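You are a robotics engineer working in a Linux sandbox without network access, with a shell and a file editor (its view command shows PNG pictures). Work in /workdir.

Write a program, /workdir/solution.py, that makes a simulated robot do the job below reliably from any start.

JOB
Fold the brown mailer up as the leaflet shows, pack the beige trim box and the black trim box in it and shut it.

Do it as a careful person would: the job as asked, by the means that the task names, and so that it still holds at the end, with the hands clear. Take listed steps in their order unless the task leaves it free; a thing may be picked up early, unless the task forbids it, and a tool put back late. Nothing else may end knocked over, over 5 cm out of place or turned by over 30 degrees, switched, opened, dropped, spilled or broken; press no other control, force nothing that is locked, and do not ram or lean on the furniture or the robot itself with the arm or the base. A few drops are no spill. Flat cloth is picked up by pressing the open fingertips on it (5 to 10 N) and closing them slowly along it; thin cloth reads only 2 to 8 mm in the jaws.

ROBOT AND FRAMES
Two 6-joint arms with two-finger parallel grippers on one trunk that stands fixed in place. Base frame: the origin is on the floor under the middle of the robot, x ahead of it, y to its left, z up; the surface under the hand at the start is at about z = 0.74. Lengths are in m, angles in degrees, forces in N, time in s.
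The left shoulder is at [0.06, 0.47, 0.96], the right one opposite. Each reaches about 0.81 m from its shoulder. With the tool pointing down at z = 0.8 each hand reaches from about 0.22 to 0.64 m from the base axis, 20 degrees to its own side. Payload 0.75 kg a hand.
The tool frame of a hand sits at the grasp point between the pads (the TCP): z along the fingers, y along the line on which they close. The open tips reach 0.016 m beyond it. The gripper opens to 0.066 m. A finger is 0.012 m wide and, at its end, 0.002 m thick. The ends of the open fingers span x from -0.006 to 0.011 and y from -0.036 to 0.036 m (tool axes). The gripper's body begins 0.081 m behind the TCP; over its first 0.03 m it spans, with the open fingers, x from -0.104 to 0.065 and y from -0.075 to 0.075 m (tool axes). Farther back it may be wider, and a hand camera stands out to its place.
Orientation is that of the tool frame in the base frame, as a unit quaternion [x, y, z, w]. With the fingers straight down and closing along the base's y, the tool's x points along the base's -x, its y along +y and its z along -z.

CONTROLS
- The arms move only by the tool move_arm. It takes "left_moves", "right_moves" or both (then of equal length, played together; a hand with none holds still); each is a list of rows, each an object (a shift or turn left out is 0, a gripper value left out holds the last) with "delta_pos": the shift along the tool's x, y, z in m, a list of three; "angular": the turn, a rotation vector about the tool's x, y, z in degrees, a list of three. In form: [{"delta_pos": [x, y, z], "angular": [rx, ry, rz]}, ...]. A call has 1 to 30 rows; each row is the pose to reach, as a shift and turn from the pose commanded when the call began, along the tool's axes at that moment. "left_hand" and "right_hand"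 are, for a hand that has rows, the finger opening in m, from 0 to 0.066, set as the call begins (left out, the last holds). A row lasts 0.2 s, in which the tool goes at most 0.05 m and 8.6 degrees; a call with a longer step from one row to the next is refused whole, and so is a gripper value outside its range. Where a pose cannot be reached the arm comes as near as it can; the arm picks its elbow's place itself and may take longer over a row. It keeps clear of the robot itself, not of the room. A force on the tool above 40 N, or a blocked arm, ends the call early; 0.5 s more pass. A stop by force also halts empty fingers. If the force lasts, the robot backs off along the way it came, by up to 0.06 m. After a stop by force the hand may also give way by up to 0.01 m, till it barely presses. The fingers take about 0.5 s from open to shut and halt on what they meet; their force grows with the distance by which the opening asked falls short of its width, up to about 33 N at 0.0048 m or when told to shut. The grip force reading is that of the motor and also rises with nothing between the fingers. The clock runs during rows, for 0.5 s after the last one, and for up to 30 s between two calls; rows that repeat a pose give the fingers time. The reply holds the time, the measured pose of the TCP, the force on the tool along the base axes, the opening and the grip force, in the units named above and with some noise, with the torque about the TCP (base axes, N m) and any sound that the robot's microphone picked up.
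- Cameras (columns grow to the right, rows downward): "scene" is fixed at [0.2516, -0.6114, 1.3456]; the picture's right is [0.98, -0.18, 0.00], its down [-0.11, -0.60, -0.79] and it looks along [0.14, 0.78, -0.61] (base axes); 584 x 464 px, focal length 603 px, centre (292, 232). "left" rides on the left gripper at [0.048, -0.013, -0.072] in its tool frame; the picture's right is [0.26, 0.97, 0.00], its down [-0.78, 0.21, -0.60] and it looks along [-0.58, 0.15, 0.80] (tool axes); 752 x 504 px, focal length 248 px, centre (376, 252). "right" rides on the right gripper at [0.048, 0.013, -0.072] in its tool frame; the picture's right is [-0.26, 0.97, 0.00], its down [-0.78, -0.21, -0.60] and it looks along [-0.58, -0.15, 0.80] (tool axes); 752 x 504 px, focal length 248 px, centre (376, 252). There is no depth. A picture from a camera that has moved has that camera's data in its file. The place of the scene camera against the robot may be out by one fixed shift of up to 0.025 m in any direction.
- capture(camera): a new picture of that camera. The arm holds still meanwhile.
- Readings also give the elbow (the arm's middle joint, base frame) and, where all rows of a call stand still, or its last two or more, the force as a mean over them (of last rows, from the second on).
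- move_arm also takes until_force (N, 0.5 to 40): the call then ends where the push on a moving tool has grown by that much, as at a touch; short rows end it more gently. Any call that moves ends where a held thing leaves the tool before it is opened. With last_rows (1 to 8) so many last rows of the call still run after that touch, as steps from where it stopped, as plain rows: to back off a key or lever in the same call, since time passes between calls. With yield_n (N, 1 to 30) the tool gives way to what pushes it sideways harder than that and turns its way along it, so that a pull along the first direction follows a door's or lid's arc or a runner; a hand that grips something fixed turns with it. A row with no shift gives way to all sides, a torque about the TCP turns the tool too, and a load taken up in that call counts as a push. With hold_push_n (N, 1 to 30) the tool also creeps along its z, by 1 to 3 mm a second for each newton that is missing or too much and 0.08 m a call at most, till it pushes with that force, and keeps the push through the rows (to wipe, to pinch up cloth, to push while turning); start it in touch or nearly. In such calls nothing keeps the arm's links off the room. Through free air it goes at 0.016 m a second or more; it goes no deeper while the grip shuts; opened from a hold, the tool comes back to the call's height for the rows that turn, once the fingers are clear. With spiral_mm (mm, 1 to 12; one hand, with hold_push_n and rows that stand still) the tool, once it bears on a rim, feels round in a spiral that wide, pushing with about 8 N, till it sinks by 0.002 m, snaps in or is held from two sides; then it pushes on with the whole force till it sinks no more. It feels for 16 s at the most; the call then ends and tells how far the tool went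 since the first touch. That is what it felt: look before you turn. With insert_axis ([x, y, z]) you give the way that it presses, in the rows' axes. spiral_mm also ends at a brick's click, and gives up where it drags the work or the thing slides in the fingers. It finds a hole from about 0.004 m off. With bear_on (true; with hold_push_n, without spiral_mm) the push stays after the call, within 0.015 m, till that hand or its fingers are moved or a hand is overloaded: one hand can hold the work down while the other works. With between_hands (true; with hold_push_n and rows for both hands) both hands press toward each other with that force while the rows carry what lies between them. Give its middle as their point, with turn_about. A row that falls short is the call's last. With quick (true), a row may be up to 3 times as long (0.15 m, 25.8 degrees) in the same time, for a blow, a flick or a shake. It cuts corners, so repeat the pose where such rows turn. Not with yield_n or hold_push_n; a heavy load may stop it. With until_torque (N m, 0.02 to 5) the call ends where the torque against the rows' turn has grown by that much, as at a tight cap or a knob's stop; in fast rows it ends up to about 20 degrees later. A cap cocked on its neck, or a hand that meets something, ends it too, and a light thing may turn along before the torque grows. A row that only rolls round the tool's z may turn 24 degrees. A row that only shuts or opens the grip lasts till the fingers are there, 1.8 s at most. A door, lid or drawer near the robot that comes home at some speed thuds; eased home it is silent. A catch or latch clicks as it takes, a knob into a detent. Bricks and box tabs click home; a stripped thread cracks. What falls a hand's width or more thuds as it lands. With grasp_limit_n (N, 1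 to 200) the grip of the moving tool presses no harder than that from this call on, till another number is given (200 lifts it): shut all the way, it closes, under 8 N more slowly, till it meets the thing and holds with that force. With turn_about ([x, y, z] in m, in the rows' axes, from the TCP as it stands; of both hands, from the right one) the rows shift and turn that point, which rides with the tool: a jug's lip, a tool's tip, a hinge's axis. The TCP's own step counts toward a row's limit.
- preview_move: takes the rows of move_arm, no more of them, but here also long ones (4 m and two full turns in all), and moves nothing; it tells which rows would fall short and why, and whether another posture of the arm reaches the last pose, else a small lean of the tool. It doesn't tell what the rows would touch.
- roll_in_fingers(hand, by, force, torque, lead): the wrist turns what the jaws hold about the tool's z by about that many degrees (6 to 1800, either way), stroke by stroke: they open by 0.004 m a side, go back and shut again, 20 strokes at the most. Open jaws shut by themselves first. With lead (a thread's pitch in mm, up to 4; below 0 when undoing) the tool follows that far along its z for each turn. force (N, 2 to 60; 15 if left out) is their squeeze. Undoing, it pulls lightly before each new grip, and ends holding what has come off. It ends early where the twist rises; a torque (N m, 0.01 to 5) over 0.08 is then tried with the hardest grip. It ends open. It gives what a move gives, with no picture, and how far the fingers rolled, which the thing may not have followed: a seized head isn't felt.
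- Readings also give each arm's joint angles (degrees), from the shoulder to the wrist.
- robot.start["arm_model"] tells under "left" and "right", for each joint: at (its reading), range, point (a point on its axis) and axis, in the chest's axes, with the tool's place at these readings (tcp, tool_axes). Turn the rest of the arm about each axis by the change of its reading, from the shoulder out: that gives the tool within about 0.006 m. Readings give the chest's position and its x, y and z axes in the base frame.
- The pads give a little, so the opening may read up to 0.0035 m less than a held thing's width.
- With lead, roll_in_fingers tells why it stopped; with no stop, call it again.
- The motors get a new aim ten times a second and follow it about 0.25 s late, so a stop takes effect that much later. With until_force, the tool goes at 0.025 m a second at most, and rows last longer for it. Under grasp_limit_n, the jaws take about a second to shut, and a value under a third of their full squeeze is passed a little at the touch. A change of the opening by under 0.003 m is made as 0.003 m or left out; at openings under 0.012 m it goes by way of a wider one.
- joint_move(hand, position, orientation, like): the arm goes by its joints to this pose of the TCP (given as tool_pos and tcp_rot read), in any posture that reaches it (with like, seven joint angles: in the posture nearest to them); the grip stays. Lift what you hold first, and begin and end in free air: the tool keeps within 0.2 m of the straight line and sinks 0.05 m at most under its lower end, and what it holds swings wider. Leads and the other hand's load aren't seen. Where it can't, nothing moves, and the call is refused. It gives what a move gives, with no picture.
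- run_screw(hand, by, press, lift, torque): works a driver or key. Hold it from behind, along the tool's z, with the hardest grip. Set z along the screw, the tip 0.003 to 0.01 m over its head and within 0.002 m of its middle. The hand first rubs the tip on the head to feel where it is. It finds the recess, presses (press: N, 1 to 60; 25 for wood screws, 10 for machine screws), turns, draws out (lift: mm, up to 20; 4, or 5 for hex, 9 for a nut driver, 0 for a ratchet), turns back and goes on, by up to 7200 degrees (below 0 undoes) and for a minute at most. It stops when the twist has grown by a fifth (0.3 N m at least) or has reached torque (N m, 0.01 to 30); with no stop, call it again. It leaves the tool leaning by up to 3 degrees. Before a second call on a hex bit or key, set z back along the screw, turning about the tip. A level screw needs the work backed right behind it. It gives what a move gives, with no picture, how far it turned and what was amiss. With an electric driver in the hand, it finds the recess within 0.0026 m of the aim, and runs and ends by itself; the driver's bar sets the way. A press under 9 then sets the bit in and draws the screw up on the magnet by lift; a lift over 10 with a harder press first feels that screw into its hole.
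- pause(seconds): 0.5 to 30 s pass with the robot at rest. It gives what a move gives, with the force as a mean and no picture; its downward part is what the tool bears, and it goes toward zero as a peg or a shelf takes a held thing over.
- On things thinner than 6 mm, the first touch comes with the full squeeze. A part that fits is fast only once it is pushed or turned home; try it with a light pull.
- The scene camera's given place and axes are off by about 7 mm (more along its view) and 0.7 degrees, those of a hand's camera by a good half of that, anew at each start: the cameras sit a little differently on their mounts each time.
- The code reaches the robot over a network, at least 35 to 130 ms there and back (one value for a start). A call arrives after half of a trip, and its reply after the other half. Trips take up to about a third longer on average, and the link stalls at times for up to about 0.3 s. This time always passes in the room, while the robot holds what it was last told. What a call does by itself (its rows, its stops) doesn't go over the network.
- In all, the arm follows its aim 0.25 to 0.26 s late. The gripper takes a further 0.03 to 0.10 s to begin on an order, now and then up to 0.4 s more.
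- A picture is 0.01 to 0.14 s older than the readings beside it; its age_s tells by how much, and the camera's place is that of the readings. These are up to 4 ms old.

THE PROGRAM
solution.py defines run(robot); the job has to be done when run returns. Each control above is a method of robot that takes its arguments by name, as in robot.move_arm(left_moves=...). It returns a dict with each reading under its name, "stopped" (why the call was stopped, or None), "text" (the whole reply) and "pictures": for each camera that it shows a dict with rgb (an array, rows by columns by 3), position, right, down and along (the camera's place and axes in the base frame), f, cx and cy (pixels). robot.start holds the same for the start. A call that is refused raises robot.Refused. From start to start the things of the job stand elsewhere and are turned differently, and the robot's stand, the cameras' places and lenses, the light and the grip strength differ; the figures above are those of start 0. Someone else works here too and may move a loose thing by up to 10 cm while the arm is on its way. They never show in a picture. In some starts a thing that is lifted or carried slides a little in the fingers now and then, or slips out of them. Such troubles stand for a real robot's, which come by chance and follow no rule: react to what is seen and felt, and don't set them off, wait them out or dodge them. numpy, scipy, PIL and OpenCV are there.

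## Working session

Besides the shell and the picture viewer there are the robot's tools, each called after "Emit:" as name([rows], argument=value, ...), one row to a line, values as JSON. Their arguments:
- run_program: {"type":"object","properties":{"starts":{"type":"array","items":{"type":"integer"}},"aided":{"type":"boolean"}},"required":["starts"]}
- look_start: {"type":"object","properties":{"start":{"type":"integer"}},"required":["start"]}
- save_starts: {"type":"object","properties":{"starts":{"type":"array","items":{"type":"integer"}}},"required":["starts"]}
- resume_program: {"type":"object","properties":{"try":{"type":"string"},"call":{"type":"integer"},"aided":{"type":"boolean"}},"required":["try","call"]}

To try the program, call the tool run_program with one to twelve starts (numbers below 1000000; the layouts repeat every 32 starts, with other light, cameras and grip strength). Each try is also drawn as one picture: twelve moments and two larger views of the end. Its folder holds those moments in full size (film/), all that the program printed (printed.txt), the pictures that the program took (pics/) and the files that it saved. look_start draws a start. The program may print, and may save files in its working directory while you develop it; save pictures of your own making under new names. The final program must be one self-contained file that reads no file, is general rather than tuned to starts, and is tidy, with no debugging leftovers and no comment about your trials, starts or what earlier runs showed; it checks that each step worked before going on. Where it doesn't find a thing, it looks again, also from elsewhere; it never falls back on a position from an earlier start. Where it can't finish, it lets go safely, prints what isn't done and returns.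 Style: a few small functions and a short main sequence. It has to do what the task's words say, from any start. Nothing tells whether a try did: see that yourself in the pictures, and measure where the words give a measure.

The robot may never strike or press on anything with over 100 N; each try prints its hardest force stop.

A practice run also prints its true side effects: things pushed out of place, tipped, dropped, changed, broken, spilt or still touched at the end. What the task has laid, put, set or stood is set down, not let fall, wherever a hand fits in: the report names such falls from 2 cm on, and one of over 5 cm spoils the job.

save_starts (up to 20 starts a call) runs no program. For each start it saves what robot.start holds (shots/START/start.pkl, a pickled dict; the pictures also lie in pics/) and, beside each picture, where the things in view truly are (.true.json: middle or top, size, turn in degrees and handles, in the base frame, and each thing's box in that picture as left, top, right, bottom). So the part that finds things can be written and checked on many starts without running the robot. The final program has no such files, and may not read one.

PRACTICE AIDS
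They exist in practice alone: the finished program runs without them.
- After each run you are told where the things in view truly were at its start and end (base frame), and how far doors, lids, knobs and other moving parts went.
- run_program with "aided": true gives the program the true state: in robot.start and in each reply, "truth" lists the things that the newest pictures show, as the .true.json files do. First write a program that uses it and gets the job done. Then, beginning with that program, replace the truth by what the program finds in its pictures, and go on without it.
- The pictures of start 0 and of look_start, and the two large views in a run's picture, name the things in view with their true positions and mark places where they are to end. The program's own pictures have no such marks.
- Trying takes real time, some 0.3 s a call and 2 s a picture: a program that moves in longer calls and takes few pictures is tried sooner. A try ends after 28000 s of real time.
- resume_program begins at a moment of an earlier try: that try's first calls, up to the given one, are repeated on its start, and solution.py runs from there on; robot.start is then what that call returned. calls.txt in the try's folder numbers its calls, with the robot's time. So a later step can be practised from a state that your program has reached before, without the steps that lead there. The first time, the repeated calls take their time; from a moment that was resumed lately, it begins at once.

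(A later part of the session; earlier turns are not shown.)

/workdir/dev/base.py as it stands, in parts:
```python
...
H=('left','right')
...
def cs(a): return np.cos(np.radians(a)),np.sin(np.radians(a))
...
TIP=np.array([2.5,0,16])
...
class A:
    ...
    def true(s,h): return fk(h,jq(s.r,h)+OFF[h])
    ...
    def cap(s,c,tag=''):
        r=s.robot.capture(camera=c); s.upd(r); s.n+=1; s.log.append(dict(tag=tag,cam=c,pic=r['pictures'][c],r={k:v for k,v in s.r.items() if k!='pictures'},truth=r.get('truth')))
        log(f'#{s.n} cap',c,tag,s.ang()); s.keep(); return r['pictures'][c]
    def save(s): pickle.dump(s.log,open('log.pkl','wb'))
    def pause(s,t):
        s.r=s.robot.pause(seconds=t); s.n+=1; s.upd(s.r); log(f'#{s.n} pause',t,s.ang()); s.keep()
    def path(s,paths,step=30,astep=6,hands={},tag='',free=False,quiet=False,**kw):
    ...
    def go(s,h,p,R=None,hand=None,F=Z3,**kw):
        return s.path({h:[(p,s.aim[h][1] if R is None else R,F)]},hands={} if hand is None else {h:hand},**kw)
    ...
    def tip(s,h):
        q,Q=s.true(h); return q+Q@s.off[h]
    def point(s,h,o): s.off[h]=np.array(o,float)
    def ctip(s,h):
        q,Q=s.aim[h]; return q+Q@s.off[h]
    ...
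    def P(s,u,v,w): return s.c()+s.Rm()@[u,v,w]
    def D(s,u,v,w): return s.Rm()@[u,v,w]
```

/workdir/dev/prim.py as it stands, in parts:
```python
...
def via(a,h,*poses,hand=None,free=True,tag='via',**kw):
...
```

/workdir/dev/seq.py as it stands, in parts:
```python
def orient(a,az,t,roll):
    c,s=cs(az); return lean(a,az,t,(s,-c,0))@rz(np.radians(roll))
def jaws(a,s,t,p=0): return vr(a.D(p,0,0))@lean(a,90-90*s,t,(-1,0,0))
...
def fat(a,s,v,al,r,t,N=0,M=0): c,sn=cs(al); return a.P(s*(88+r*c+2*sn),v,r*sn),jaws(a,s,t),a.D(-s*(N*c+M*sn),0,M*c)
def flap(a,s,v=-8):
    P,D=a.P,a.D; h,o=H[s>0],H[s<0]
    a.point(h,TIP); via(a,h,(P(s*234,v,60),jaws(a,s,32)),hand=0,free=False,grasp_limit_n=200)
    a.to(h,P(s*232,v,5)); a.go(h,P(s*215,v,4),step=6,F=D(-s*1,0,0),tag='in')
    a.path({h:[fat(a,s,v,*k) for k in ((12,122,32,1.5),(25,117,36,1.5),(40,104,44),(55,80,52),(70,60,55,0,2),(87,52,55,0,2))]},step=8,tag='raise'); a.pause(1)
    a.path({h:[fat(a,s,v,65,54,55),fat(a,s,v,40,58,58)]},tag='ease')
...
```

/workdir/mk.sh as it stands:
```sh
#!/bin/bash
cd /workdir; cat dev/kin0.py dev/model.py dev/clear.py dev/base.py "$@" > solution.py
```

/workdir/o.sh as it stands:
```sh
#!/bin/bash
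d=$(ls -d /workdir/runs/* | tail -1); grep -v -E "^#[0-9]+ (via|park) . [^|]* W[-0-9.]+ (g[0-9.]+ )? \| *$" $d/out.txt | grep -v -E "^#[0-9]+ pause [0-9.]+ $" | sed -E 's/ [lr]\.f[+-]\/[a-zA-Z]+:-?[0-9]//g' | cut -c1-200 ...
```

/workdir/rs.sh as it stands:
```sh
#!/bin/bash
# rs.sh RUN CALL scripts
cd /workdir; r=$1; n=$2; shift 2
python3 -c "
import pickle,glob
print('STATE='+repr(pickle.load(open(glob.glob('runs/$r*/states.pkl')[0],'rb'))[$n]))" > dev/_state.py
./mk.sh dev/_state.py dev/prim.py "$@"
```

```bash
cd /workdir && cat > dev/r.py <<'E'
def run(robot):
    a=A(robot); P,D=a.P,a.D; h='left'; o='right'; s=-1; v=-5
    def roll(keys):
        for u,w,t,p,g,F,I in keys:
            a.point(h,[2.5,-s*g/2,16]); a.go(h,P(s*u,v,w),jaws(a,s,t,p),hand=g,F=D(-s*I,0,-F),tag=f'roll {u} {w} {t} {g} {F}',step=6)
            if a.tip(h)[2]-a.ctip(h)[2]>18: a.save(); raise SystemExit
    a.point(h,TIP)
    a.go(h,P(-150,v,75),jaws(a,s,52,0),tag='out'); a.go(h,P(-150,v,42),tag='down')
    a.path({h:[fat(a,s,v,*k) for k in ((45,56,55),(60,56,55),(72,56,55,0,1))]},step=8,tag='raise')
    roll(((104,54,52,0,30,0,0),(90,57,50,0,30,0,1),(90,57,50,0,19,0,1),(90,52,50,0,19,8,1),(90,51,50,0,19,16,1),(90,51,50,0,19,22,1)))
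    a.cap(h)
    roll(((90,53,35,5,19,10,1),(90,53,20,15,19,8,1),(90,50,5,23,19,6,0),(90,40,0,25,19,5,0),(90,28,0,25,19,4,0)))
    a.point(h,TIP); a.go(h,P(s*85,v,26),hand=0,grasp_limit_n=12,F=[0,0,-4],tag='pinch'); a.pause(1); a.cap(h)
    a.save()
E
./rs.sh 054 280 dev/seq.py dev/r.py
```

```text
(no output)
```

Emit:
resume_program(try="054_start18", call=280, aided=true)

```text
start 18: the program ran to its end; ended at 580 s after 18 calls; force stops 0; side effects: ml box left side is still touched; ml box left inner is still touched; ml box right dust is still touched; ml box right back ear is still touched; picture: runs/055_start18/film.png
truly, at the start (base frame, m): brown mailer middle [0.35, 0.003, 0.741], turned -99.0 degrees; trim box middle [0.355, -0.294, 0.75], turned -82.0 degrees; brown mailer inside top [0.354, 0.003, 0.743], turned -99.0 degrees; trim box middle [0.471, -0.305, 0.75], turned 148.0 degrees; brown mailer front wall middle [0.265, 0.017, 0.741], turned to 0.0 degrees (shut 90.0, open 0.0); brown mailer back wall middle [0.434, -0.01, 0.741], turned to -0.0 degrees (shut 90.0, open 0.0); brown mailer left outer wall middle [0.368, 0.122, 0.741], turned to -0.0 degrees (shut 90.0, open 0.0); brown mailer right outer wall middle [0.331, -0.115, 0.741], turned to -0.0 degrees (shut 90.0, open 0.0); brown mailer left front ear middle [0.283, 0.124, 0.741], turned to -0.0 degrees (shut 90.0, open 0.0); brown mailer left back ear middle [0.449, 0.098, 0.741], turned to 0.0 degrees (shut 90.0, open 0.0); brown mailer right front ear middle [0.25, -0.091, 0.741], turned to -0.0 degrees (shut 90.0, open 0.0); brown mailer right back ear middle [0.416, -0.117, 0.741], turned to 0.0 degrees (shut 90.0, open 0.0); brown mailer left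 wall top middle [0.373, 0.156, 0.741], turned to 0.0 degrees (shut 90.0, open 0.0); brown mailer right wall top middle [0.326, -0.15, 0.741], turned to 0.0 degrees (shut 90.0, open 0.0); brown mailer lid middle [0.517, -0.023, 0.741], turned to -0.0 degrees (shut 90.0, open 0.0); brown mailer left inner wall middle [0.379, 0.19, 0.741], turned to 0.0 degrees (shut 90.0, open 0.0)
truly, at the end (base frame, m): brown mailer middle [0.366, 0.101, 0.742], turned -91.0 degrees; brown mailer inside top [0.37, 0.101, 0.743], turned -91.0 degrees; trim box middle [0.471, -0.305, 0.75], turned 148.0 degrees; brown mailer left inner wall middle [0.367, 0.183, 0.777], turned to 119.6 degrees (shut 90.0, open 0.0); brown mailer left outer wall middle [0.367, 0.189, 0.773], turned to 90.4 degrees (shut 90.0, open 0.0); brown mailer left wall top middle [0.367, 0.185, 0.806], turned to 60.0 degrees (shut 90.0, open 0.0); brown mailer left front ear middle [0.334, 0.186, 0.774], turned to 89.9 degrees (shut 90.0, open 0.0); brown mailer left back ear middle [0.399, 0.185, 0.773], turned to 89.9 degrees (shut 90.0, open 0.0); brown mailer right front ear middle [0.329, 0.008, 0.774], turned to 69.7 degrees (shut 90.0, open 0.0); brown mailer right back ear middle [0.398, 0.006, 0.773], turned to 67.9 degrees (shut 90.0, open 0.0); brown mailer right outer wall middle [0.364, -0.019, 0.742], turned to 0.4 degrees (shut 90.0, open 0.0); brown mailer right lid wing middle [0.427, 0.0, 0.857], turned to 0.2 degrees (shut 90.0, open 0.0); brown mailer front wall middle [0.308, 0.101, 0.773], turned to 84.4 degrees (shut 90.0, open 0.0); brown mailer left lid wing middle [0.43, 0.2, 0.857], turned to -0.3 degrees (shut 90.0, open 0.0); brown mailer back wall middle [0.422, 0.1, 0.773],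 turned to 85.9 degrees (shut 90.0, open 0.0); brown mailer right wall top middle [0.363, -0.054, 0.742], turned to -0.0 degrees (shut 90.0, open 0.0)
truly, parts that move: brown mailer front wall turns from 90 (shut) to 0 (open) degrees: 0 at the start, 0 to 91.4 on the way, 84.4 at the end; brown mailer back wall turns from 90 (shut) to 0 (open) degrees: -0 at the start, -0 to 89.2 on the way, 85.9 at the end; brown mailer left outer wall turns from 90 (shut) to 0 (open) degrees: -0 at the start, -0 to 90.4 on the way, 90.4 at the end; brown mailer right outer wall turns from 90 (shut) to 0 (open) degrees: -0 at the start, -0 to 0.8 on the way, 0.4 at the end; brown mailer left front ear turns from 90 (shut) to 0 (open) degrees: -0 at the start, -0 to 89.9 on the way, 89.9 at the end; brown mailer left back ear turns from 90 (shut) to 0 (open) degrees: 0 at the start, 0 to 89.9 on the way, 89.9 at the end; brown mailer right front ear turns from 90 (shut) to 0 (open) degrees: -0 at the start, -0 to 70.6 on the way, 69.7 at the end; brown mailer right back ear turns from 90 (shut) to 0 (open) degrees: 0 at the start, 0 to 74.7 on the way, 67.9 at the end
```

```bash
cd /workdir && ./o.sh
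```

```text
#281 out l (-150 -7 74) e(0 -2 -1) F(2 5 -6) W-2.1 front=90 back=89 outerL=49 fearL=86 bearL=85 fearR=71 bearR=74 topL=36 lid=-2 innerL=72 innerR=15 wingR=-1 M=362,100,742/-90 | 
#282 down l (-150 -8 43) e(0 -3 1) F(0 -5 4) W-1.4  | 
#283 raise l (-108 -6 54) e(-1 -1 1) F(-2 -1 -5) W0.2 outerL=71 fearL=88 bearL=88 |
#284 roll 104 54 52 30 0 l (-108 -5 52) e(-4 -0 -2) F(-3 -1 -6) W1.4 g30.1  |
#285 roll 90 57 50 30 0 l (-93 -4 56) e(-3 1 -1) F(-2 -1 -5) W1.3 g30.1 outerL=86 fearL=89 bearL=89 |
#286 roll 90 57 50 19 0 l (-90 -7 57) e(0 -2 0) F(1 2 3) W-0.8 g19.2 outerL=89 |
#287 roll 90 52 50 19 8 l (-93 -8 47) e(-3 -3 -5) F(0 1 7) W-0.5 g20.0 outerL=85 topL=50 innerL=88 M=362,100,741/-90 |
#288 roll 90 51 50 19 16 l (-93 -9 46) e(-3 -4 -6) F(2 -1 13) W-0.5 g21.5 topL=50 innerL=86 | 
#289 roll 90 51 50 19 22 l (-92 -8 45) e(-2 -3 -6) F(4 3 16) W-1.2 g22.3  | 
#290 cap left  
#291 roll 90 53 35 19 10 l (-93 -7 50) e(-3 -2 -3) F(-1 -2 2) W1.3 g19.3 stopped in row 4 (left hand): the held thing left the tool; the commanded pose is now the measured one front=85 topL=45 innerL=
#292 roll 90 53 20 19 8 l (-92 -5 51) e(-4 1 -2) F(-3 -1 -2) W1.7 g18.4 outerL=87 bearR=72 topL=40 innerL=105 M=363,102,742/-90 |
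#293 roll 90 50 5 19 6 l (-92 -5 48) e(-2 2 -2) F(-4 -4 2) W0.8 g18.0 back=87 outerL=88 bearR=70 topL=51 M=364,102,741/-91 |
#294 roll 90 40 0 19 5 l (-90 -3 39) e(-1 5 -1) F(-6 -4 2) W1.1 g18.0 topL=54 innerL=110 M=365,103,741/-92 |
#295 roll 90 28 0 19 4 l (-89 0 31) e(3 5 3) F(0 0 4) W-0.3 g18.2 back=86 outerL=90 bearR=68 innerL=112 wingR=0 M=366,101,742/-91 |
#296 pinch l (-83 -1 28) e(2 4 2) F(0 -0 3) W0.3 g8.4 topL=59 innerL=120 |
#298 cap left  
```

```bash
cd /workdir && grep -E "top[LR]=([5-9][0-9]|1[0-9][0-9])" runs/0[0-4]*/out.txt | grep -v "^runs/04[6-9]" | sed -E 's/ [lr]\.[a-z0-9+-]+\/[a-zA-Z.+-]+:-?[0-9]+//g' | cut -c1-220 | head -40; python3 - <<'E'
import json
for t in json.load(open('shots/18/pics/000_scene.true.json')):
    if 'top' in t['name'] or 'inner' in t['name'] or t['name']=='brown mailer': print(t)
E
```

```text
Traceback (most recent call last):
  File "<stdin>", line 3, in <module>
TypeError: string indices must be integers, not 'str'
```

```bash
cd /workdir && grep -h -o -E "wall top turns from.*?at the end|(left|right) wall top[^;]*on the way" runs/*/printed.txt | head; grep -E "top[LR]=[3-9][0-9]" runs/0[0-4]*/out.txt runs/0[0-4]*/printed.txt | grep -v "^runs/04[6-9]" | sed -E 's/ [lr]\.[a-z0-9+-]+\/[a-zA-Z.+-]+:-?[0-9]+//g' | cut -c1-220 | head -20; python3 - <<'E'
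import json
d=json.load(open('shots/18/pics/000_scene.true.json')); print(d.keys())
for k,v in d.items():
    if isinstance(v,list):
        for t in v:
            if 'left wall top' in t['name'] or 'left inner' in t['name'] or t['name'] in('brown mailer','brown mailer inside'): print(t)
    else: print(k,v)
E
```

```text
runs/045_start18/out.txt:#214 roll 91 44 l (-93 -5 47) e(-2 3 3) F(-5 -4 4) W1.5 g44.0 fearL=106 bearL=107 topL=38 innerL=71 |
runs/045_start18/out.txt:#216 roll 91 28 l (-90 -3 32) e(1 5 4) F(-5 -5 4) W0.7 g44.0 topL=36 innerL=101 |
dict_keys(['time_s', 'things'])
time_s 0.0
{'name': 'brown mailer', 'centre': [0.35, 0.003, 0.741], 'size': [0.176, 0.108, 0.003], 'yaw': -99.0, 'tilt': 0, 'foot_top_z': [0.74, 0.743], 'box': [290, 262, 368, 351]}
{'name': 'brown mailer inside', 'top': [0.354, 0.003, 0.743], 'size': [0.132, 0.081], 'yaw': -99.0}
{'name': 'brown mailer left wall top', 'centre': [0.373, 0.156, 0.741], 'moves': 'turns', 'axis': [0.99, -0.15, 0.0], 'pivot': [0.373, 0.153, 0.741], 'now': 0.0, 'shut_open': [90.0, 0.0], 'box': [281, 368, 344, 387]}
{'name': 'brown mailer left inner wall', 'centre': [0.379, 0.19, 0.741], 'handles': [[0.382, 0.213, 0.741]], 'moves': 'turns', 'axis': [0.99, -0.15, 0.0], 'pivot': [0.374, 0.16, 0.741], 'now': 0.0, 'shut_open': [90.0, 0.0], 'box': [272, 372, 343, 424]}
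```

```bash
cd /workdir && cat > dev/r.py <<'E'
def run(robot):
    a=A(robot); P,D=a.P,a.D; h='left'; o='right'; s=-1; v=-5
    def roll(keys):
        for u,w,t,p,g,F,I in keys:
            a.point(h,[2.5,-s*g/2,16]); a.go(h,P(s*u,v,w),jaws(a,s,t,p),hand=g,F=D(-s*I,0,-F),tag=f'roll {u} {w} {t} {g} {F}',step=6)
            if a.tip(h)[2]-a.ctip(h)[2]>18: a.save(); raise SystemExit
    roll(((89,52,60,0,30,0,1),(89,48,70,0,30,0,2),(89,42,70,0,30,6,3),(89,41,70,0,30,12,4),(89,40,70,0,30,18,5),(89,40,70,0,30,24,6)))
    a.pause(2); a.cap(h); a.cap(o)
    a.save()
E
./rs.sh 055 286 dev/seq.py dev/r.py
```

```text
(no output)
```

Emit:
resume_program(try="055_start18", call=286, aided=true)

```text
start 18: the program ran to its end; ended at 575 s after 9 calls; force stops 0; side effects: ml box left side is still touched; ml box left roll is still touched; ml box left inner is still touched; ml box right front ear is still touched; ml box right back ear is still touched; picture: runs/056_start18/film.png
truly, at the start (base frame, m): brown mailer middle [0.35, 0.003, 0.741], turned -99.0 degrees; trim box middle [0.355, -0.294, 0.75], turned -82.0 degrees; brown mailer inside top [0.354, 0.003, 0.743], turned -99.0 degrees; trim box middle [0.471, -0.305, 0.75], turned 148.0 degrees; brown mailer front wall middle [0.265, 0.017, 0.741], turned to 0.0 degrees (shut 90.0, open 0.0); brown mailer back wall middle [0.434, -0.01, 0.741], turned to -0.0 degrees (shut 90.0, open 0.0); brown mailer left outer wall middle [0.368, 0.122, 0.741], turned to -0.0 degrees (shut 90.0, open 0.0); brown mailer right outer wall middle [0.331, -0.115, 0.741], turned to -0.0 degrees (shut 90.0, open 0.0); brown mailer left front ear middle [0.283, 0.124, 0.741], turned to -0.0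 degrees (shut 90.0, open 0.0); brown mailer left back ear middle [0.449, 0.098, 0.741], turned to 0.0 degrees (shut 90.0, open 0.0); brown mailer right front ear middle [0.25, -0.091, 0.741], turned to -0.0 degrees (shut 90.0, open 0.0); brown mailer right back ear middle [0.416, -0.117, 0.741], turned to 0.0 degrees (shut 90.0, open 0.0); brown mailer left wall top middle [0.373, 0.156, 0.741], turned to 0.0 degrees (shut 90.0, open 0.0); brown mailer right wall top middle [0.326, -0.15, 0.741], turned to 0.0 degrees (shut 90.0, open 0.0); brown mailer lid middle [0.517, -0.023, 0.741], turned to -0.0 degrees (shut 90.0, open 0.0); brown mailer left inner wall middle [0.379, 0.19, 0.741], turned to 0.0 degrees (shut 90.0, open 0.0)
truly, at the end (base frame, m): brown mailer middle [0.362, 0.1, 0.741], turned -90.0 degrees; brown mailer inside top [0.366, 0.1, 0.743], turned -90.0 degrees; trim box middle [0.471, -0.305, 0.75], turned 148.0 degrees; brown mailer left wall top middle [0.361, 0.188, 0.805], turned to 85.3 degrees (shut 90.0, open 0.0); brown mailer left outer wall middle [0.361, 0.19, 0.773], turned to 87.7 degrees (shut 90.0, open 0.0); brown mailer left inner wall middle [0.362, 0.164, 0.782], turned to 56.9 degrees (shut 90.0, open 0.0); brown mailer left back ear middle [0.392, 0.186, 0.772], turned to 89.3 degrees (shut 90.0, open 0.0); brown mailer right front ear middle [0.331, 0.007, 0.772], turned to 70.6 degrees (shut 90.0, open 0.0); brown mailer right back ear middle [0.394, 0.009, 0.772], turned to 73.7 degrees (shut 90.0, open 0.0); brown mailer right outer wall middle [0.363, -0.02, 0.742], turned to 0.8 degrees (shut 90.0, open 0.0); brown mailer right lid wing middle [0.421, 0.001, 0.857], turned to -1.4 degrees (shut 90.0, open 0.0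); brown mailer front wall middle [0.308, 0.1, 0.773], turned to 90.0 degrees (shut 90.0, open 0.0); brown mailer left lid wing middle [0.419, 0.201, 0.857], turned to -0.3 degrees (shut 90.0, open 0.0); brown mailer back wall middle [0.417, 0.101, 0.773], turned to 89.1 degrees (shut 90.0, open 0.0); brown mailer lid middle [0.419, 0.101, 0.857], turned to -1.4 degrees (shut 90.0, open 0.0); brown mailer right wall top middle [0.363, -0.054, 0.742], turned to -0.0 degrees (shut 90.0, open 0.0)
truly, parts that move: brown mailer front wall turns from 90 (shut) to 0 (open) degrees: 0 at the start, 0 to 90.4 on the way, 90 at the end; brown mailer back wall turns from 90 (shut) to 0 (open) degrees: -0 at the start, -0 to 89.1 on the way, 89.1 at the end; brown mailer left outer wall turns from 90 (shut) to 0 (open) degrees: -0 at the start, -0 to 90.3 on the way, 87.7 at the end; brown mailer right outer wall turns from 90 (shut) to 0 (open) degrees: -0 at the start, -0 to 0.8 on the way, 0.8 at the end; brown mailer left front ear turns from 90 (shut) to 0 (open) degrees: -0 at the start, -0 to 89.8 on the way, 89.3 at the end; brown mailer left back ear turns from 90 (shut) to 0 (open) degrees: 0 at the start, 0 to 89.8 on the way, 89.3 at the end; brown mailer right front ear turns from 90 (shut) to 0 (open) degrees: -0 at the start, -0 to 70.6 on the way, 70.6 at the end; brown mailer right back ear turns from 90 (shut) to 0 (open) degrees: 0 at the start, 0 to 73.9 on the way, 73.7 at the end
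```

```bash
cd /workdir && ./o.sh
```

```text
#287 roll 89 52 60 30 0 l (-89 -9 51) e(-0 -4 -1) F(0 1 4) W-0.9 g30.4 front=90 back=89 outerL=90 fearL=90 bearL=90 fearR=71 bearR=74 topL=36 lid=-2 innerL=72 innerR=15 wingR=-1 M=362,100,742/-90 |
#288 roll 89 48 70 30 0 l (-88 -9 48) e(1 -4 0) F(-3 -5 4) W-0.5 g30.4  |
#289 roll 89 42 70 30 6 l (-89 -11 40) e(0 -6 -2) F(-3 -4 7) W0.6 g31.0 topL=40 M=362,100,741/-90 |
#290 roll 89 41 70 30 12 l (-89 -11 36) e(-0 -6 -5) F(-4 -3 12) W1.5 g32.3 outerL=88 topL=57 innerL=74 | 
#291 roll 89 40 70 30 18 l (-89 -11 34) e(0 -6 -6) F(-4 -0 17) W1.9 g33.8 topL=78 innerL=66 | 
#292 roll 89 40 70 30 24 l (-89 -11 33) e(0 -6 -7) F(-1 2 20) W2.3 g34.6 topL=84 innerL=60 | 
#293 pause 2 topL=85 innerL=57
#294 cap left  
#295 cap right  
```

```bash
cd /workdir && cat > dev/r.py <<'E'
def run(robot):
    a=A(robot); P,D=a.P,a.D; h='left'; o='right'; s=-1; v=-5
    def roll(keys):
        for u,w,t,p,g,F,I in keys:
            a.point(h,[2.5,-s*g/2,16]); a.go(h,P(s*u,v,w),jaws(a,s,t,p),hand=g,F=D(-s*I,0,-F),tag=f'roll {u} {w} {t} {g} {F}',step=6)
            if a.tip(h)[2]-a.ctip(h)[2]>18: a.save(); raise SystemExit
    roll(((89,38,70,0,30,30,8),(89,36,60,3,30,14,4),(89,35,45,8,30,8,2),(89,34,30,14,30,6,1),(89,32,15,20,30,5,0),(89,27,0,25,30,4,0),(89,25,0,25,20,4,0)))
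    a.point(h,TIP); a.go(h,P(s*85,v,24),hand=0,grasp_limit_n=12,F=[0,0,-4],tag='pinch'); a.pause(1); a.cap(h)
    a.save()
E
./rs.sh 056 295 dev/seq.py dev/r.py
```

```text
(no output)
```

Emit:
resume_program(try="056_start18", call=295, aided=true)

```text
start 18: the program ran to its end; ended at 588 s after 10 calls; force stops 0; side effects: ml box left side is still touched; ml box left inner is still touched; ml box right front ear is still touched; ml box right back ear is still touched; picture: runs/057_start18/film.png
truly, at the start (base frame, m): brown mailer middle [0.35, 0.003, 0.741], turned -99.0 degrees; trim box middle [0.355, -0.294, 0.75], turned -82.0 degrees; brown mailer inside top [0.354, 0.003, 0.743], turned -99.0 degrees; trim box middle [0.471, -0.305, 0.75], turned 148.0 degrees; brown mailer front wall middle [0.265, 0.017, 0.741], turned to 0.0 degrees (shut 90.0, open 0.0); brown mailer back wall middle [0.434, -0.01, 0.741], turned to -0.0 degrees (shut 90.0, open 0.0); brown mailer left outer wall middle [0.368, 0.122, 0.741], turned to -0.0 degrees (shut 90.0, open 0.0); brown mailer right outer wall middle [0.331, -0.115, 0.741], turned to -0.0 degrees (shut 90.0, open 0.0); brown mailer left front ear middle [0.283, 0.124, 0.741], turned to -0.0 degrees (shut 90.0, open 0.0); brown mailer left back ear middle [0.449, 0.098, 0.741], turned to 0.0 degrees (shut 90.0, open 0.0); brown mailer right front ear middle [0.25, -0.091, 0.741], turned to -0.0 degrees (shut 90.0, open 0.0); brown mailer right back ear middle [0.416, -0.117, 0.741], turned to 0.0 degrees (shut 90.0, open 0.0); brown mailer left wall top middle [0.373, 0.156, 0.741], turned to 0.0 degrees (shut 90.0, open 0.0); brown mailer right wall top middle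 [0.326, -0.15, 0.741], turned to 0.0 degrees (shut 90.0, open 0.0); brown mailer lid middle [0.517, -0.023, 0.741], turned to -0.0 degrees (shut 90.0, open 0.0); brown mailer left inner wall middle [0.379, 0.19, 0.741], turned to 0.0 degrees (shut 90.0, open 0.0)
truly, at the end (base frame, m): brown mailer middle [0.363, 0.099, 0.741], turned -90.0 degrees; trim box middle [0.471, -0.305, 0.75], turned 148.0 degrees; brown mailer left inner wall middle [0.362, 0.181, 0.776], turned to 110.2 degrees (shut 90.0, open 0.0); brown mailer left outer wall middle [0.362, 0.187, 0.773], turned to 90.0 degrees (shut 90.0, open 0.0); brown mailer left wall top middle [0.362, 0.184, 0.806], turned to 69.8 degrees (shut 90.0, open 0.0); brown mailer left front ear middle [0.332, 0.184, 0.772], turned to 89.5 degrees (shut 90.0, open 0.0); brown mailer left back ear middle [0.393, 0.184, 0.772], turned to 89.5 degrees (shut 90.0, open 0.0); brown mailer right front ear middle [0.332, 0.006, 0.772], turned to 70.8 degrees (shut 90.0, open 0.0); brown mailer right back ear middle [0.395, 0.008, 0.772], turned to 74.9 degrees (shut 90.0, open 0.0); brown mailer right outer wall middle [0.364, -0.021, 0.742], turned to 0.6 degrees (shut 90.0, open 0.0); brown mailer right lid wing middle [0.42, -0.001, 0.857], turned to -1.4 degrees (shut 90.0, open 0.0); brown mailer front wall middle [0.309, 0.099, 0.773], turned to 89.9 degrees (shut 90.0, open 0.0); brown mailer left lid wing middle [0.418, 0.2, 0.857], turned to -0.3 degrees (shut 90.0, open 0.0); brown mailer back wall middle [0.417, 0.099, 0.773], turned to 89.5 degrees (shut 90.0, open 0.0); brown mailer lid middle [0.419, 0.099, 0.857], turned to -1.1 degrees (shut 90.0, open 0.0); brown mailer right wall top middle [0.364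, -0.056, 0.742], turned to -0.0 degrees (shut 90.0, open 0.0)
truly, parts that move: brown mailer front wall turns from 90 (shut) to 0 (open) degrees: 0 at the start, 0 to 90.1 on the way, 89.9 at the end; brown mailer back wall turns from 90 (shut) to 0 (open) degrees: -0 at the start, -0 to 89.5 on the way, 89.5 at the end; brown mailer left outer wall turns from 90 (shut) to 0 (open) degrees: -0 at the start, -0 to 90.3 on the way, 90 at the end; brown mailer right outer wall turns from 90 (shut) to 0 (open) degrees: -0 at the start, -0 to 0.8 on the way, 0.6 at the end; brown mailer left front ear turns from 90 (shut) to 0 (open) degrees: -0 at the start, -0 to 89.8 on the way, 89.5 at the end; brown mailer left back ear turns from 90 (shut) to 0 (open) degrees: 0 at the start, 0 to 89.8 on the way, 89.5 at the end; brown mailer right front ear turns from 90 (shut) to 0 (open) degrees: -0 at the start, -0 to 70.8 on the way, 70.8 at the end; brown mailer right back ear turns from 90 (shut) to 0 (open) degrees: 0 at the start, 0 to 75 on the way, 74.9 at the end
```

```bash
cd /workdir && ./o.sh
```

```text
#296 roll 89 38 70 30 30 l (-88 -11 30) e(1 -6 -8) F(-3 -1 29) W2.7 g36.3 front=90 back=89 outerL=89 fearL=89 bearL=89 fearR=71 bearR=74 topL=98 lid=-1 innerL=56 innerR=14 wingR=-1 M=362,100,741/-90 |
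#297 roll 89 36 60 30 14 l (-88 -11 31) e(0 -6 -5) F(0 4 3) W0.7 g32.0 innerL=61 | 
#298 roll 89 35 45 30 8 l (-91 -10 30) e(-2 -5 -5) F(2 4 -5) W-0.3 g29.9 outerL=87 topL=73 innerL=73 |
#299 roll 89 34 30 30 6 l (-92 -8 31) e(-3 -3 -3) F(-1 -1 -5) W0.5 g29.8 topL=66 innerL=78 |
#300 roll 89 32 15 30 5 l (-91 -4 31) e(-2 1 -1) F(-4 -4 3) W1.0 g29.7 q(-17 12 62) topL=65 innerL=83 |
#301 roll 89 27 0 30 4 l (-90 -1 29) e(-1 4 2) F(-6 -4 4) W1.4 g30.0 outerL=89 topL=66 innerL=87 |
#302 roll 89 25 0 20 4 l (-89 -2 26) e(1 4 1) F(3 4 -1) W0.3 g20.3 bearR=75 topL=71 innerL=94 M=363,99,741/-90 |
#303 pinch l (-83 -2 26) e(2 3 2) F(4 3 -5) W-0.4 g11.3 topL=70 innerL=107 |
#304 pause 1 outerL=90 innerL=110
#305 cap left  
```

```bash
cd /workdir && python3 - <<'E'
s=open('dev/seq.py').read()
s+='''def rolls(a,s,keys,v=-5):
    P,D=a.P,a.D; h=H[s>0]
    for u,w,t,p,g,F,I in keys:
        a.point(h,[2.5,-s*g/2,16]); a.go(h,P(s*u,v,w),jaws(a,s,t,p),hand=g,F=D(-s*I,0,-F),tag=f'roll {u} {w} {t} {g} {F}',step=6)
        if a.tip(h)[2]-a.ctip(h)[2]>18: a.save(); raise SystemExit
'''
open('dev/seq.py','w').write(s)
E
cat > dev/r.py <<'E'
def run(robot):
    a=A(robot); P,D=a.P,a.D; h='left'; o='right'; s=-1; v=-5
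    a.path({h:[fat(a,s,v,*k) for k in ((60,58,55),(72,58,52,0,1))]},step=8,tag='raise')
    rolls(a,s,((106,56,50,0,22,0,0),(104,56,48,0,38,0,0),(90,56,48,0,38,0,1),(89,42,48,0,38,2,2),(89,52,48,0,25,3,2),(89,60,48,0,14,4,2),(89,57,48,0,14,12,2),(89,55,48,0,14,20,2),(89,55,48,0,14,26,2),
      (89,54,36,6,14,24,1),(89,53,24,13,14,22,1),(89,48,12,20,14,20,0),(89,38,4,25,14,18,0),(89,28,0,25,14,14,0)))
    a.point(h,TIP); a.go(h,P(s*85,v,20),hand=0,grasp_limit_n=10,F=[0,0,-14],tag='pinch',step=2); a.pause(1); a.cap(h)
    a.save()
E
./rs.sh 046 206 dev/seq.py dev/r.py
```

```text
(no output)
```

Emit:
resume_program(try="046_start18", call=206, aided=true)

```text
start 18: the program ran to its end; ended at 487 s after 18 calls; force stops 1, the hardest at 40 N; side effects: ml box right front ear is still touched; ml box right back ear is still touched; ml box left side is still touched; ml box left inner is still touched; picture: runs/058_start18/film.png
truly, at the start (base frame, m): brown mailer middle [0.35, 0.003, 0.741], turned -99.0 degrees; trim box middle [0.355, -0.294, 0.75], turned -82.0 degrees; brown mailer inside top [0.354, 0.003, 0.743], turned -99.0 degrees; trim box middle [0.471, -0.305, 0.75], turned 148.0 degrees; brown mailer front wall middle [0.265, 0.017, 0.741], turned to 0.0 degrees (shut 90.0, open 0.0); brown mailer back wall middle [0.434, -0.01, 0.741], turned to -0.0 degrees (shut 90.0, open 0.0); brown mailer left outer wall middle [0.368, 0.122, 0.741], turned to -0.0 degrees (shut 90.0, open 0.0); brown mailer right outer wall middle [0.331, -0.115, 0.741], turned to -0.0 degrees (shut 90.0, open 0.0); brown mailer left front ear middle [0.283, 0.124, 0.741], turned to -0.0 degrees (shut 90.0, open 0.0); brown mailer left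 back ear middle [0.449, 0.098, 0.741], turned to 0.0 degrees (shut 90.0, open 0.0); brown mailer right front ear middle [0.25, -0.091, 0.741], turned to -0.0 degrees (shut 90.0, open 0.0); brown mailer right back ear middle [0.416, -0.117, 0.741], turned to 0.0 degrees (shut 90.0, open 0.0); brown mailer left wall top middle [0.373, 0.156, 0.741], turned to 0.0 degrees (shut 90.0, open 0.0); brown mailer right wall top middle [0.326, -0.15, 0.741], turned to 0.0 degrees (shut 90.0, open 0.0); brown mailer lid middle [0.517, -0.023, 0.741], turned to -0.0 degrees (shut 90.0, open 0.0); brown mailer left inner wall middle [0.379, 0.19, 0.741], turned to 0.0 degrees (shut 90.0, open 0.0)
truly, at the end (base frame, m): brown mailer middle [0.371, 0.079, 0.741], turned -88.0 degrees; trim box middle [0.355, -0.294, 0.75], turned -82.0 degrees; brown mailer inside top [0.375, 0.079, 0.743], turned -88.0 degrees; trim box middle [0.471, -0.305, 0.75], turned 148.0 degrees; brown mailer left outer wall middle [0.369, 0.161, 0.773], turned to 101.8 degrees (shut 90.0, open 0.0); brown mailer left wall top middle [0.369, 0.153, 0.806], turned to 13.8 degrees (shut 90.0, open 0.0); brown mailer left front ear middle [0.319, 0.143, 0.774], turned to 146.7 degrees (shut 90.0, open 0.0); brown mailer right front ear middle [0.332, -0.017, 0.777], turned to 64.2 degrees (shut 90.0, open 0.0); brown mailer right back ear middle [0.417, -0.017, 0.776], turned to 59.3 degrees (shut 90.0, open 0.0); brown mailer left back ear middle [0.42, 0.145, 0.774], turned to 148.3 degrees (shut 90.0, open 0.0); brown mailer left inner wall middle [0.37, 0.124, 0.824], turned to 36.6 degrees (shut 90.0, open 0.0); brown mailer right outer wall middle [0.375, -0.041, 0.742], turned to 0.1 degrees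 (shut 90.0, open 0.0); brown mailer back wall middle [0.434, 0.081, 0.772], turned to 73.6 degrees (shut 90.0, open 0.0); brown mailer front wall middle [0.308, 0.077, 0.771], turned to 72.6 degrees (shut 90.0, open 0.0); brown mailer right lid wing middle [0.46, -0.019, 0.853], turned to -1.4 degrees (shut 90.0, open 0.0); brown mailer lid middle [0.456, 0.082, 0.853], turned to 2.0 degrees (shut 90.0, open 0.0)
truly, parts that move: brown mailer front wall turns from 90 (shut) to 0 (open) degrees: 0 at the start, 0 to 145.7 on the way, 72.6 at the end; brown mailer back wall turns from 90 (shut) to 0 (open) degrees: -0 at the start, -0 to 136.5 on the way, 73.6 at the end; brown mailer left outer wall turns from 90 (shut) to 0 (open) degrees: -0 at the start, -6.2 to 101.8 on the way, 101.8 at the end; brown mailer right outer wall turns from 90 (shut) to 0 (open) degrees: -0 at the start, -0.1 to 7.8 on the way, 0.1 at the end; brown mailer left front ear turns from 90 (shut) to 0 (open) degrees: -0 at the start, -26 to 162.8 on the way, 146.7 at the end; brown mailer left back ear turns from 90 (shut) to 0 (open) degrees: 0 at the start, 0 to 149.9 on the way, 148.3 at the end; brown mailer right front ear turns from 90 (shut) to 0 (open) degrees: -0 at the start, -25.2 to 130.1 on the way, 64.2 at the end; brown mailer right back ear turns from 90 (shut) to 0 (open) degrees: 0 at the start, -2.6 to 126.4 on the way, 59.3 at the end
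```

```bash
cd /workdir && ./o.sh
```

```text
#207 raise l (-109 -6 57) e(-1 -1 2) F(-1 -1 -6) W1.6 front=82 back=79 outerL=70 outerR=1 fearL=85 bearL=84 fearR=57 bearR=59 lid=3 innerL=26 innerR=15 M=360,100,743/-90 t1 |
#208 roll 106 56 50 22 0 l (-108 -3 56) e(-4 1 -1) F(-2 -1 -6) W1.8 g21.8 outerL=82 outerR=4 fearL=88 bearL=88 M=360,102,747/-89 t4 |
#209 roll 104 56 48 38 0 l (-106 -4 57) e(-4 1 1) F(-1 5 -6) W1.8 g37.4 front=83 outerL=90 outerR=8 fearL=90 bearL=90 fearR=55 bearR=54 wingR=-2 M=360,104,753/-89 t8 |
#210 roll 90 56 48 38 0 l (-103 -3 56) e(-13 2 0) F(-14 -8 5) W7.0 g36.9 outerL=93 fearL=121 bearL=109 |
#211 roll 89 42 48 38 2 l (-103 -1 44) e(-11 6 2) F(-14 -5 9) W7.9 g37.1 front=81 outerL=96 outerR=4 fearL=149 bearL=140 bearR=56 M=362,101,747/-89 t4 |
#212 roll 89 52 48 25 3 l (-99 -1 51) e(-9 4 -1) F(-8 -0 -4) W5.3 g24.5 outerL=95 outerR=3 fearL=135 bearL=129 bearR=55 M=362,100,745/-89 t3 |
#213 roll 89 60 48 14 4 l (-94 -1 59) e(-6 3 -1) F(-1 6 -5) W3.5 g13.2 outerL=92 fearL=105 bearL=102 fearR=53 bearR=52 M=361,101,745/-89 t3 |
#214 roll 89 57 48 14 12 l (-97 -1 51) e(-8 1 -6) F(-5 3 10) W3.1 g13.8 back=81 outerR=1 fearR=50 bearR=48 M=360,101,741/-88 | 
#215 roll 89 55 48 14 20 l (-100 -13 37) e(-10 -8 -18) F(-2 2 2) W1.3 g13.4 front=83 outerL=90 fearL=90 bearL=90 M=360,101,742/-88 | 
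#216 roll 89 55 48 14 26 l (-103 -18 30) e(-14 -13 -25) F(-0 2 3) W1.3 g13.4 outerL=86 fearL=89 bearL=88 | 
#217 roll 89 54 36 14 24 l (-104 -17 32) e(-15 -12 -22) F(-1 -0 -5) W1.8 g13.3 M=360,101,743/-88 t1 | 
#218 roll 89 53 24 14 22 l (-104 -15 35) e(-15 -10 -18) F(-3 0 -4) W3.7 g13.1 outerL=90 fearL=90 bearL=90 bearR=47 | 
#219 roll 89 48 12 14 20 l (-110 -9 34) e(-20 -4 -14) F(-15 -8 11) W4.8 g11.9 outerL=93 fearL=126 bearL=112 fearR=48 bearR=46 topL=9 M=360,101,741/-88 | 
#220 roll 89 38 4 14 18 l (-114 -3 34) e(-22 4 -4) F(-24 -12 24) W6.9 g9.8 front=84 outerL=95 fearL=163 bearL=137 topL=23 M=362,98,741/-88 | 
#221 roll 89 28 0 14 14 l (-119 -5 33) e(-20 9 5) F(3 4 -2) W9.9 g12.0 stopped in row 2 (left hand): the force on the tool passed its limit at 40 N (the readings are from after the stop); the commande
#222 pinch l (-105 -2 18) e(-12 4 -2) F(-10 -4 11) W4.2 g0.0 front=75 back=76 outerL=101 fearL=148 bearL=150 fearR=63 bearR=58 topL=15 lid=2 innerL=36 M=371,80,741/-89 |
#223 pause 1 front=73 back=74 outerL=102 fearL=147 bearL=148 fearR=64 bearR=59 topL=14 M=371,79,741/-88
#224 cap left  
```

```bash
cd /workdir && cat >> dev/seq.py <<'E'
def stand(a):
    P,D=a.P,a.D; h='left'; a.point(h,TIP)
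    def at(th,u,r,d,t): c,s=cs(th); return P(u,54.1+r*c+d*s,r*s-d*c),orient(a,180,t,-90)
    via(a,h,(P(-190,0,130),orient(a,180,50,-90)),at(55,-165,190,45,68),hand=0,free=False,grasp_limit_n=200)
    a.path({h:[at(55,-45,190,45,68),at(65,-45,190,16,68),at(92,-45,190,10,60)]},tag='tower',step=15)
    a.path({h:[at(70,-45,190,20,65),at(70,-170,190,20,65)]},tag='back')
    R=orient(a,210,45,-90)
    via(a,h,(P(-190,0,130),orient(a,180,50,-90)),(P(-50,-105,80),R),free=False)
    a.path({h:[(P(-45,-95,45),R),(P(-45,-59,45),R,D(0,2,0))]},step=8,tag='front')
    a.path({h:[(P(-45,-85,50),R),(P(-100,-100,100),R)]},tag='off')
E
cat > dev/r.py <<'E'
def run(robot):
    a=A(robot); P,D=a.P,a.D; h='left'; o='right'; s=-1; v=-5
    flap(a,-1); a.go(h,P(-170,-8,110),tag='away')
    stand(a)
    a.point(h,TIP); via(a,h,(P(-170,v,90),jaws(a,s,52)),(P(-150,v,42),jaws(a,s,55)),free=False)
    a.path({h:[fat(a,s,v,*k) for k in ((45,56,55),(60,56,55),(68,56,55,0,1))]},step=8,tag='raise')
    rolls(a,s,((118,50,58,0,30,0,0),(120,48,62,0,56,0,0),(91,48,62,0,56,0,1),(90,36,64,0,56,1,1),(90,28,66,0,56,2,1),(90,36,68,0,42,3,2),(89,42,68,0,30,6,2),(89,41,68,0,30,12,3),(89,40,68,0,30,18,4),(89,40,68,0,30,26,6)))
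    a.pause(2); a.cap(h)
    a.save()
E
./rs.sh 044 186 dev/seq.py dev/r.py
```

```text
(no output)
```

Emit:
resume_program(try="044_start18", call=186, aided=true)

```text
start 18: the program ran to its end; ended at 478 s after 29 calls; force stops 0; side effects: ml box is still touched; ml box left inner is still touched; picture: runs/059_start18/film.png
truly, at the start (base frame, m): brown mailer middle [0.35, 0.003, 0.741], turned -99.0 degrees; trim box middle [0.355, -0.294, 0.75], turned -82.0 degrees; brown mailer inside top [0.354, 0.003, 0.743], turned -99.0 degrees; trim box middle [0.471, -0.305, 0.75], turned 148.0 degrees; brown mailer front wall middle [0.265, 0.017, 0.741], turned to 0.0 degrees (shut 90.0, open 0.0); brown mailer back wall middle [0.434, -0.01, 0.741], turned to -0.0 degrees (shut 90.0, open 0.0); brown mailer left outer wall middle [0.368, 0.122, 0.741], turned to -0.0 degrees (shut 90.0, open 0.0); brown mailer right outer wall middle [0.331, -0.115, 0.741], turned to -0.0 degrees (shut 90.0, open 0.0); brown mailer left front ear middle [0.283, 0.124, 0.741], turned to -0.0 degrees (shut 90.0, open 0.0); brown mailer left back ear middle [0.449, 0.098, 0.741], turned to 0.0 degrees (shut 90.0, open 0.0); brown mailer right front ear middle [0.25, -0.091, 0.741], turned to -0.0 degrees (shut 90.0, open 0.0); brown mailer right back ear middle [0.416, -0.117, 0.741], turned to 0.0 degrees (shut 90.0, open 0.0); brown mailer left wall top middle [0.373, 0.156, 0.741], turned to 0.0 degrees (shut 90.0, open 0.0); brown mailer right wall top middle [0.326, -0.15, 0.741], turned to 0.0 degrees (shut 90.0, open 0.0); brown mailer lid middle [0.517, -0.023, 0.741], turned to -0.0 degrees (shut 90.0, open 0.0); brown mailer left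 inner wall middle [0.379, 0.19, 0.741], turned to 0.0 degrees (shut 90.0, open 0.0)
truly, at the end (base frame, m): brown mailer middle [0.361, 0.087, 0.741], turned -91.0 degrees; trim box middle [0.355, -0.294, 0.75], turned -82.0 degrees; brown mailer inside top [0.365, 0.087, 0.743], turned -91.0 degrees; trim box middle [0.471, -0.305, 0.75], turned 148.0 degrees; brown mailer left outer wall middle [0.362, 0.207, 0.742], turned to 0.3 degrees (shut 90.0, open 0.0); brown mailer left wall top middle [0.363, 0.242, 0.742], turned to -3.5 degrees (shut 90.0, open 0.0); brown mailer left front ear middle [0.326, 0.179, 0.775], turned to 73.5 degrees (shut 90.0, open 0.0); brown mailer left back ear middle [0.404, 0.18, 0.777], turned to 69.5 degrees (shut 90.0, open 0.0); brown mailer front wall middle [0.303, 0.088, 0.772], turned to 81.7 degrees (shut 90.0, open 0.0); brown mailer left inner wall middle [0.363, 0.275, 0.75], turned to 18.9 degrees (shut 90.0, open 0.0); brown mailer right front ear middle [0.322, -0.01, 0.774], turned to 58.8 degrees (shut 90.0, open 0.0); brown mailer back wall middle [0.425, 0.087, 0.772], turned to 72.2 degrees (shut 90.0, open 0.0); brown mailer right back ear middle [0.403, -0.008, 0.777], turned to 65.6 degrees (shut 90.0, open 0.0); brown mailer right outer wall middle [0.36, -0.033, 0.742], turned to 0.2 degrees (shut 90.0, open 0.0); brown mailer left lid wing middle [0.448, 0.187, 0.853], turned to -0.3 degrees (shut 90.0, open 0.0); brown mailer right wall top middle [0.36, -0.068, 0.742], turned to 0.0 degrees (shut 90.0, open 0.0)
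truly, parts that move: brown mailer front wall turns from 90 (shut) to 0 (open) degrees: 0 at the start, 0 to 145.7 on the way, 81.7 at the end; brown mailer back wall turns from 90 (shut) to 0 (open) degrees: -0 at the start, -0 to 136.5 on the way, 72.2 at the end; brown mailer left outer wall turns from 90 (shut) to 0 (open) degrees: -0 at the start, -6.2 to 85.7 on the way, 0.3 at the end; brown mailer right outer wall turns from 90 (shut) to 0 (open) degrees: -0 at the start, -0.1 to 2.1 on the way, 0.2 at the end; brown mailer left front ear turns from 90 (shut) to 0 (open) degrees: -0 at the start, -26 to 135.8 on the way, 73.5 at the end; brown mailer left back ear turns from 90 (shut) to 0 (open) degrees: 0 at the start, 0 to 129.3 on the way, 69.5 at the end; brown mailer right front ear turns from 90 (shut) to 0 (open) degrees: -0 at the start, -25.2 to 130.1 on the way, 58.8 at the end; brown mailer right back ear turns from 90 (shut) to 0 (open) degrees: 0 at the start, -2.6 to 126.4 on the way, 65.6 at the end
```

```bash
cd /workdir && ./o.sh
```

```text
#187 via l (-232 -11 59) e(2 -3 -1) F(1 1 4) W-1.7 g0.0 front=72 back=62 fearL=73 bearL=70 fearR=59 bearR=66 lid=3 innerL=16 innerR=15 M=360,99,741/-90 | 
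#190 in l (-215 -9 4) e(-0 -1 1) F(-3 -3 2) W1.3 M=359,99,741/-90 |
#191 raise l (-93 -11 54) e(-0 -3 2) F(-4 -5 5) W1.1 outerL=86 fearL=88 bearL=87 innerL=27 |
#193 ease l (-129 -14 39) e(5 -6 2) F(1 2 3) W-4.7 outerL=46 fearL=74 bearL=70 |
#194 away l (-168 -14 108) e(1 -6 -2) F(1 5 -5) W-2.1 outerL=43 | 
#196 tower l (-51 58 188) e(-6 1 -3) F(2 9 -4) W1.7 back=86 lid=9 |
#197 back l (-172 133 165) e(-2 -4 -6) F(0 9 -4) W-0.4 back=73 outerL=32 lid=4 | 
#199 via l (-49 -105 85) e(1 0 5) F(3 3 -5) W2.7  | l.rail/trunk:1
#200 front l (-40 -61 51) e(5 -2 6) F(-4 -7 4) W-3.9 front=89 fearL=81 M=359,98,741/-90 |
#201 off l (-98 -102 103) e(2 -2 3) F(4 3 -5) W-1.9 front=82 fearL=74 | l.rail/trunk:17
#202 via l (-150 -9 43) e(0 -4 1) F(-2 -4 5) W-0.8 outerL=15 topL=-1 innerL=21 |
#203 raise l (-110 -8 54) e(1 -3 2) F(-1 -2 -4) W0.0 outerL=28 |
#204 roll 118 50 58 30 0 l (-116 -10 52) e(2 -5 2) F(2 5 -5) W-2.3 g30.0 outerL=23 |
#205 roll 120 48 62 56 0 l (-118 -12 50) e(2 -7 1) F(2 1 4) W-3.0 g55.9 outerL=20 |
#206 roll 91 48 62 56 0 l (-93 -8 50) e(-2 -3 2) F(-4 -5 4) W1.4 g56.0 outerL=7 fearL=81 topL=7 innerL=50 |
#207 roll 90 36 64 56 1 l (-91 -8 45) e(-1 -3 9) F(-10 -9 21) W1.3 g55.0 outerL=0 fearL=84 topL=0 innerL=66 |
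#208 roll 90 28 66 56 2 l (-109 -2 35) e(-14 6 7) F(-18 -8 21) W9.6 g53.5 fearL=74 innerL=47 M=360,93,741/-91 |
#209 roll 90 36 68 42 3 l (-111 -2 38) e(-18 4 2) F(-22 -11 19) W11.4 g42.4 innerL=40 M=361,90,741/-91 | 
#210 roll 89 42 68 30 6 l (-112 -2 37) e(-22 3 -5) F(-23 -9 16) W13.1 g30.4 innerL=36 M=361,89,741/-91 | 
#211 roll 89 41 68 30 12 l (-116 0 30) e(-27 5 -11) F(-26 -7 17) W15.2 g30.4 innerL=30 | 
#212 roll 89 40 68 30 18 l (-119 -0 20) e(-30 5 -19) F(-26 -4 15) W16.7 g30.4 innerL=23 | 
#213 roll 89 40 68 30 26 l (-122 -3 12) e(-31 2 -28) F(-22 2 10) W17.3 g30.4 topL=-4 innerL=20 M=361,87,741/-91 | l.rail/table:2
#215 cap left  
```

```bash
cd /workdir && cat > dev/r.py <<'E'
def run(robot):
    a=A(robot); P,D=a.P,a.D; h='left'; o='right'; s=-1; v=-5
    rolls(a,s,((89,39,70,0,30,28,7),(89,45,57,2,22,24,3),(89,50,43,5,15,22,2),(89,51,28,12,15,20,1),(89,47,14,20,15,18,0),(89,38,5,25,15,16,0),(89,28,0,25,12,14,0)))
    a.point(h,TIP); a.go(h,P(s*85,v,22),hand=0,grasp_limit_n=10,F=[0,0,-14],tag='pinch',step=2); a.pause(1); a.cap(h)
    a.save()
E
./rs.sh 056 295 dev/seq.py dev/r.py
```

```text
(no output)
```

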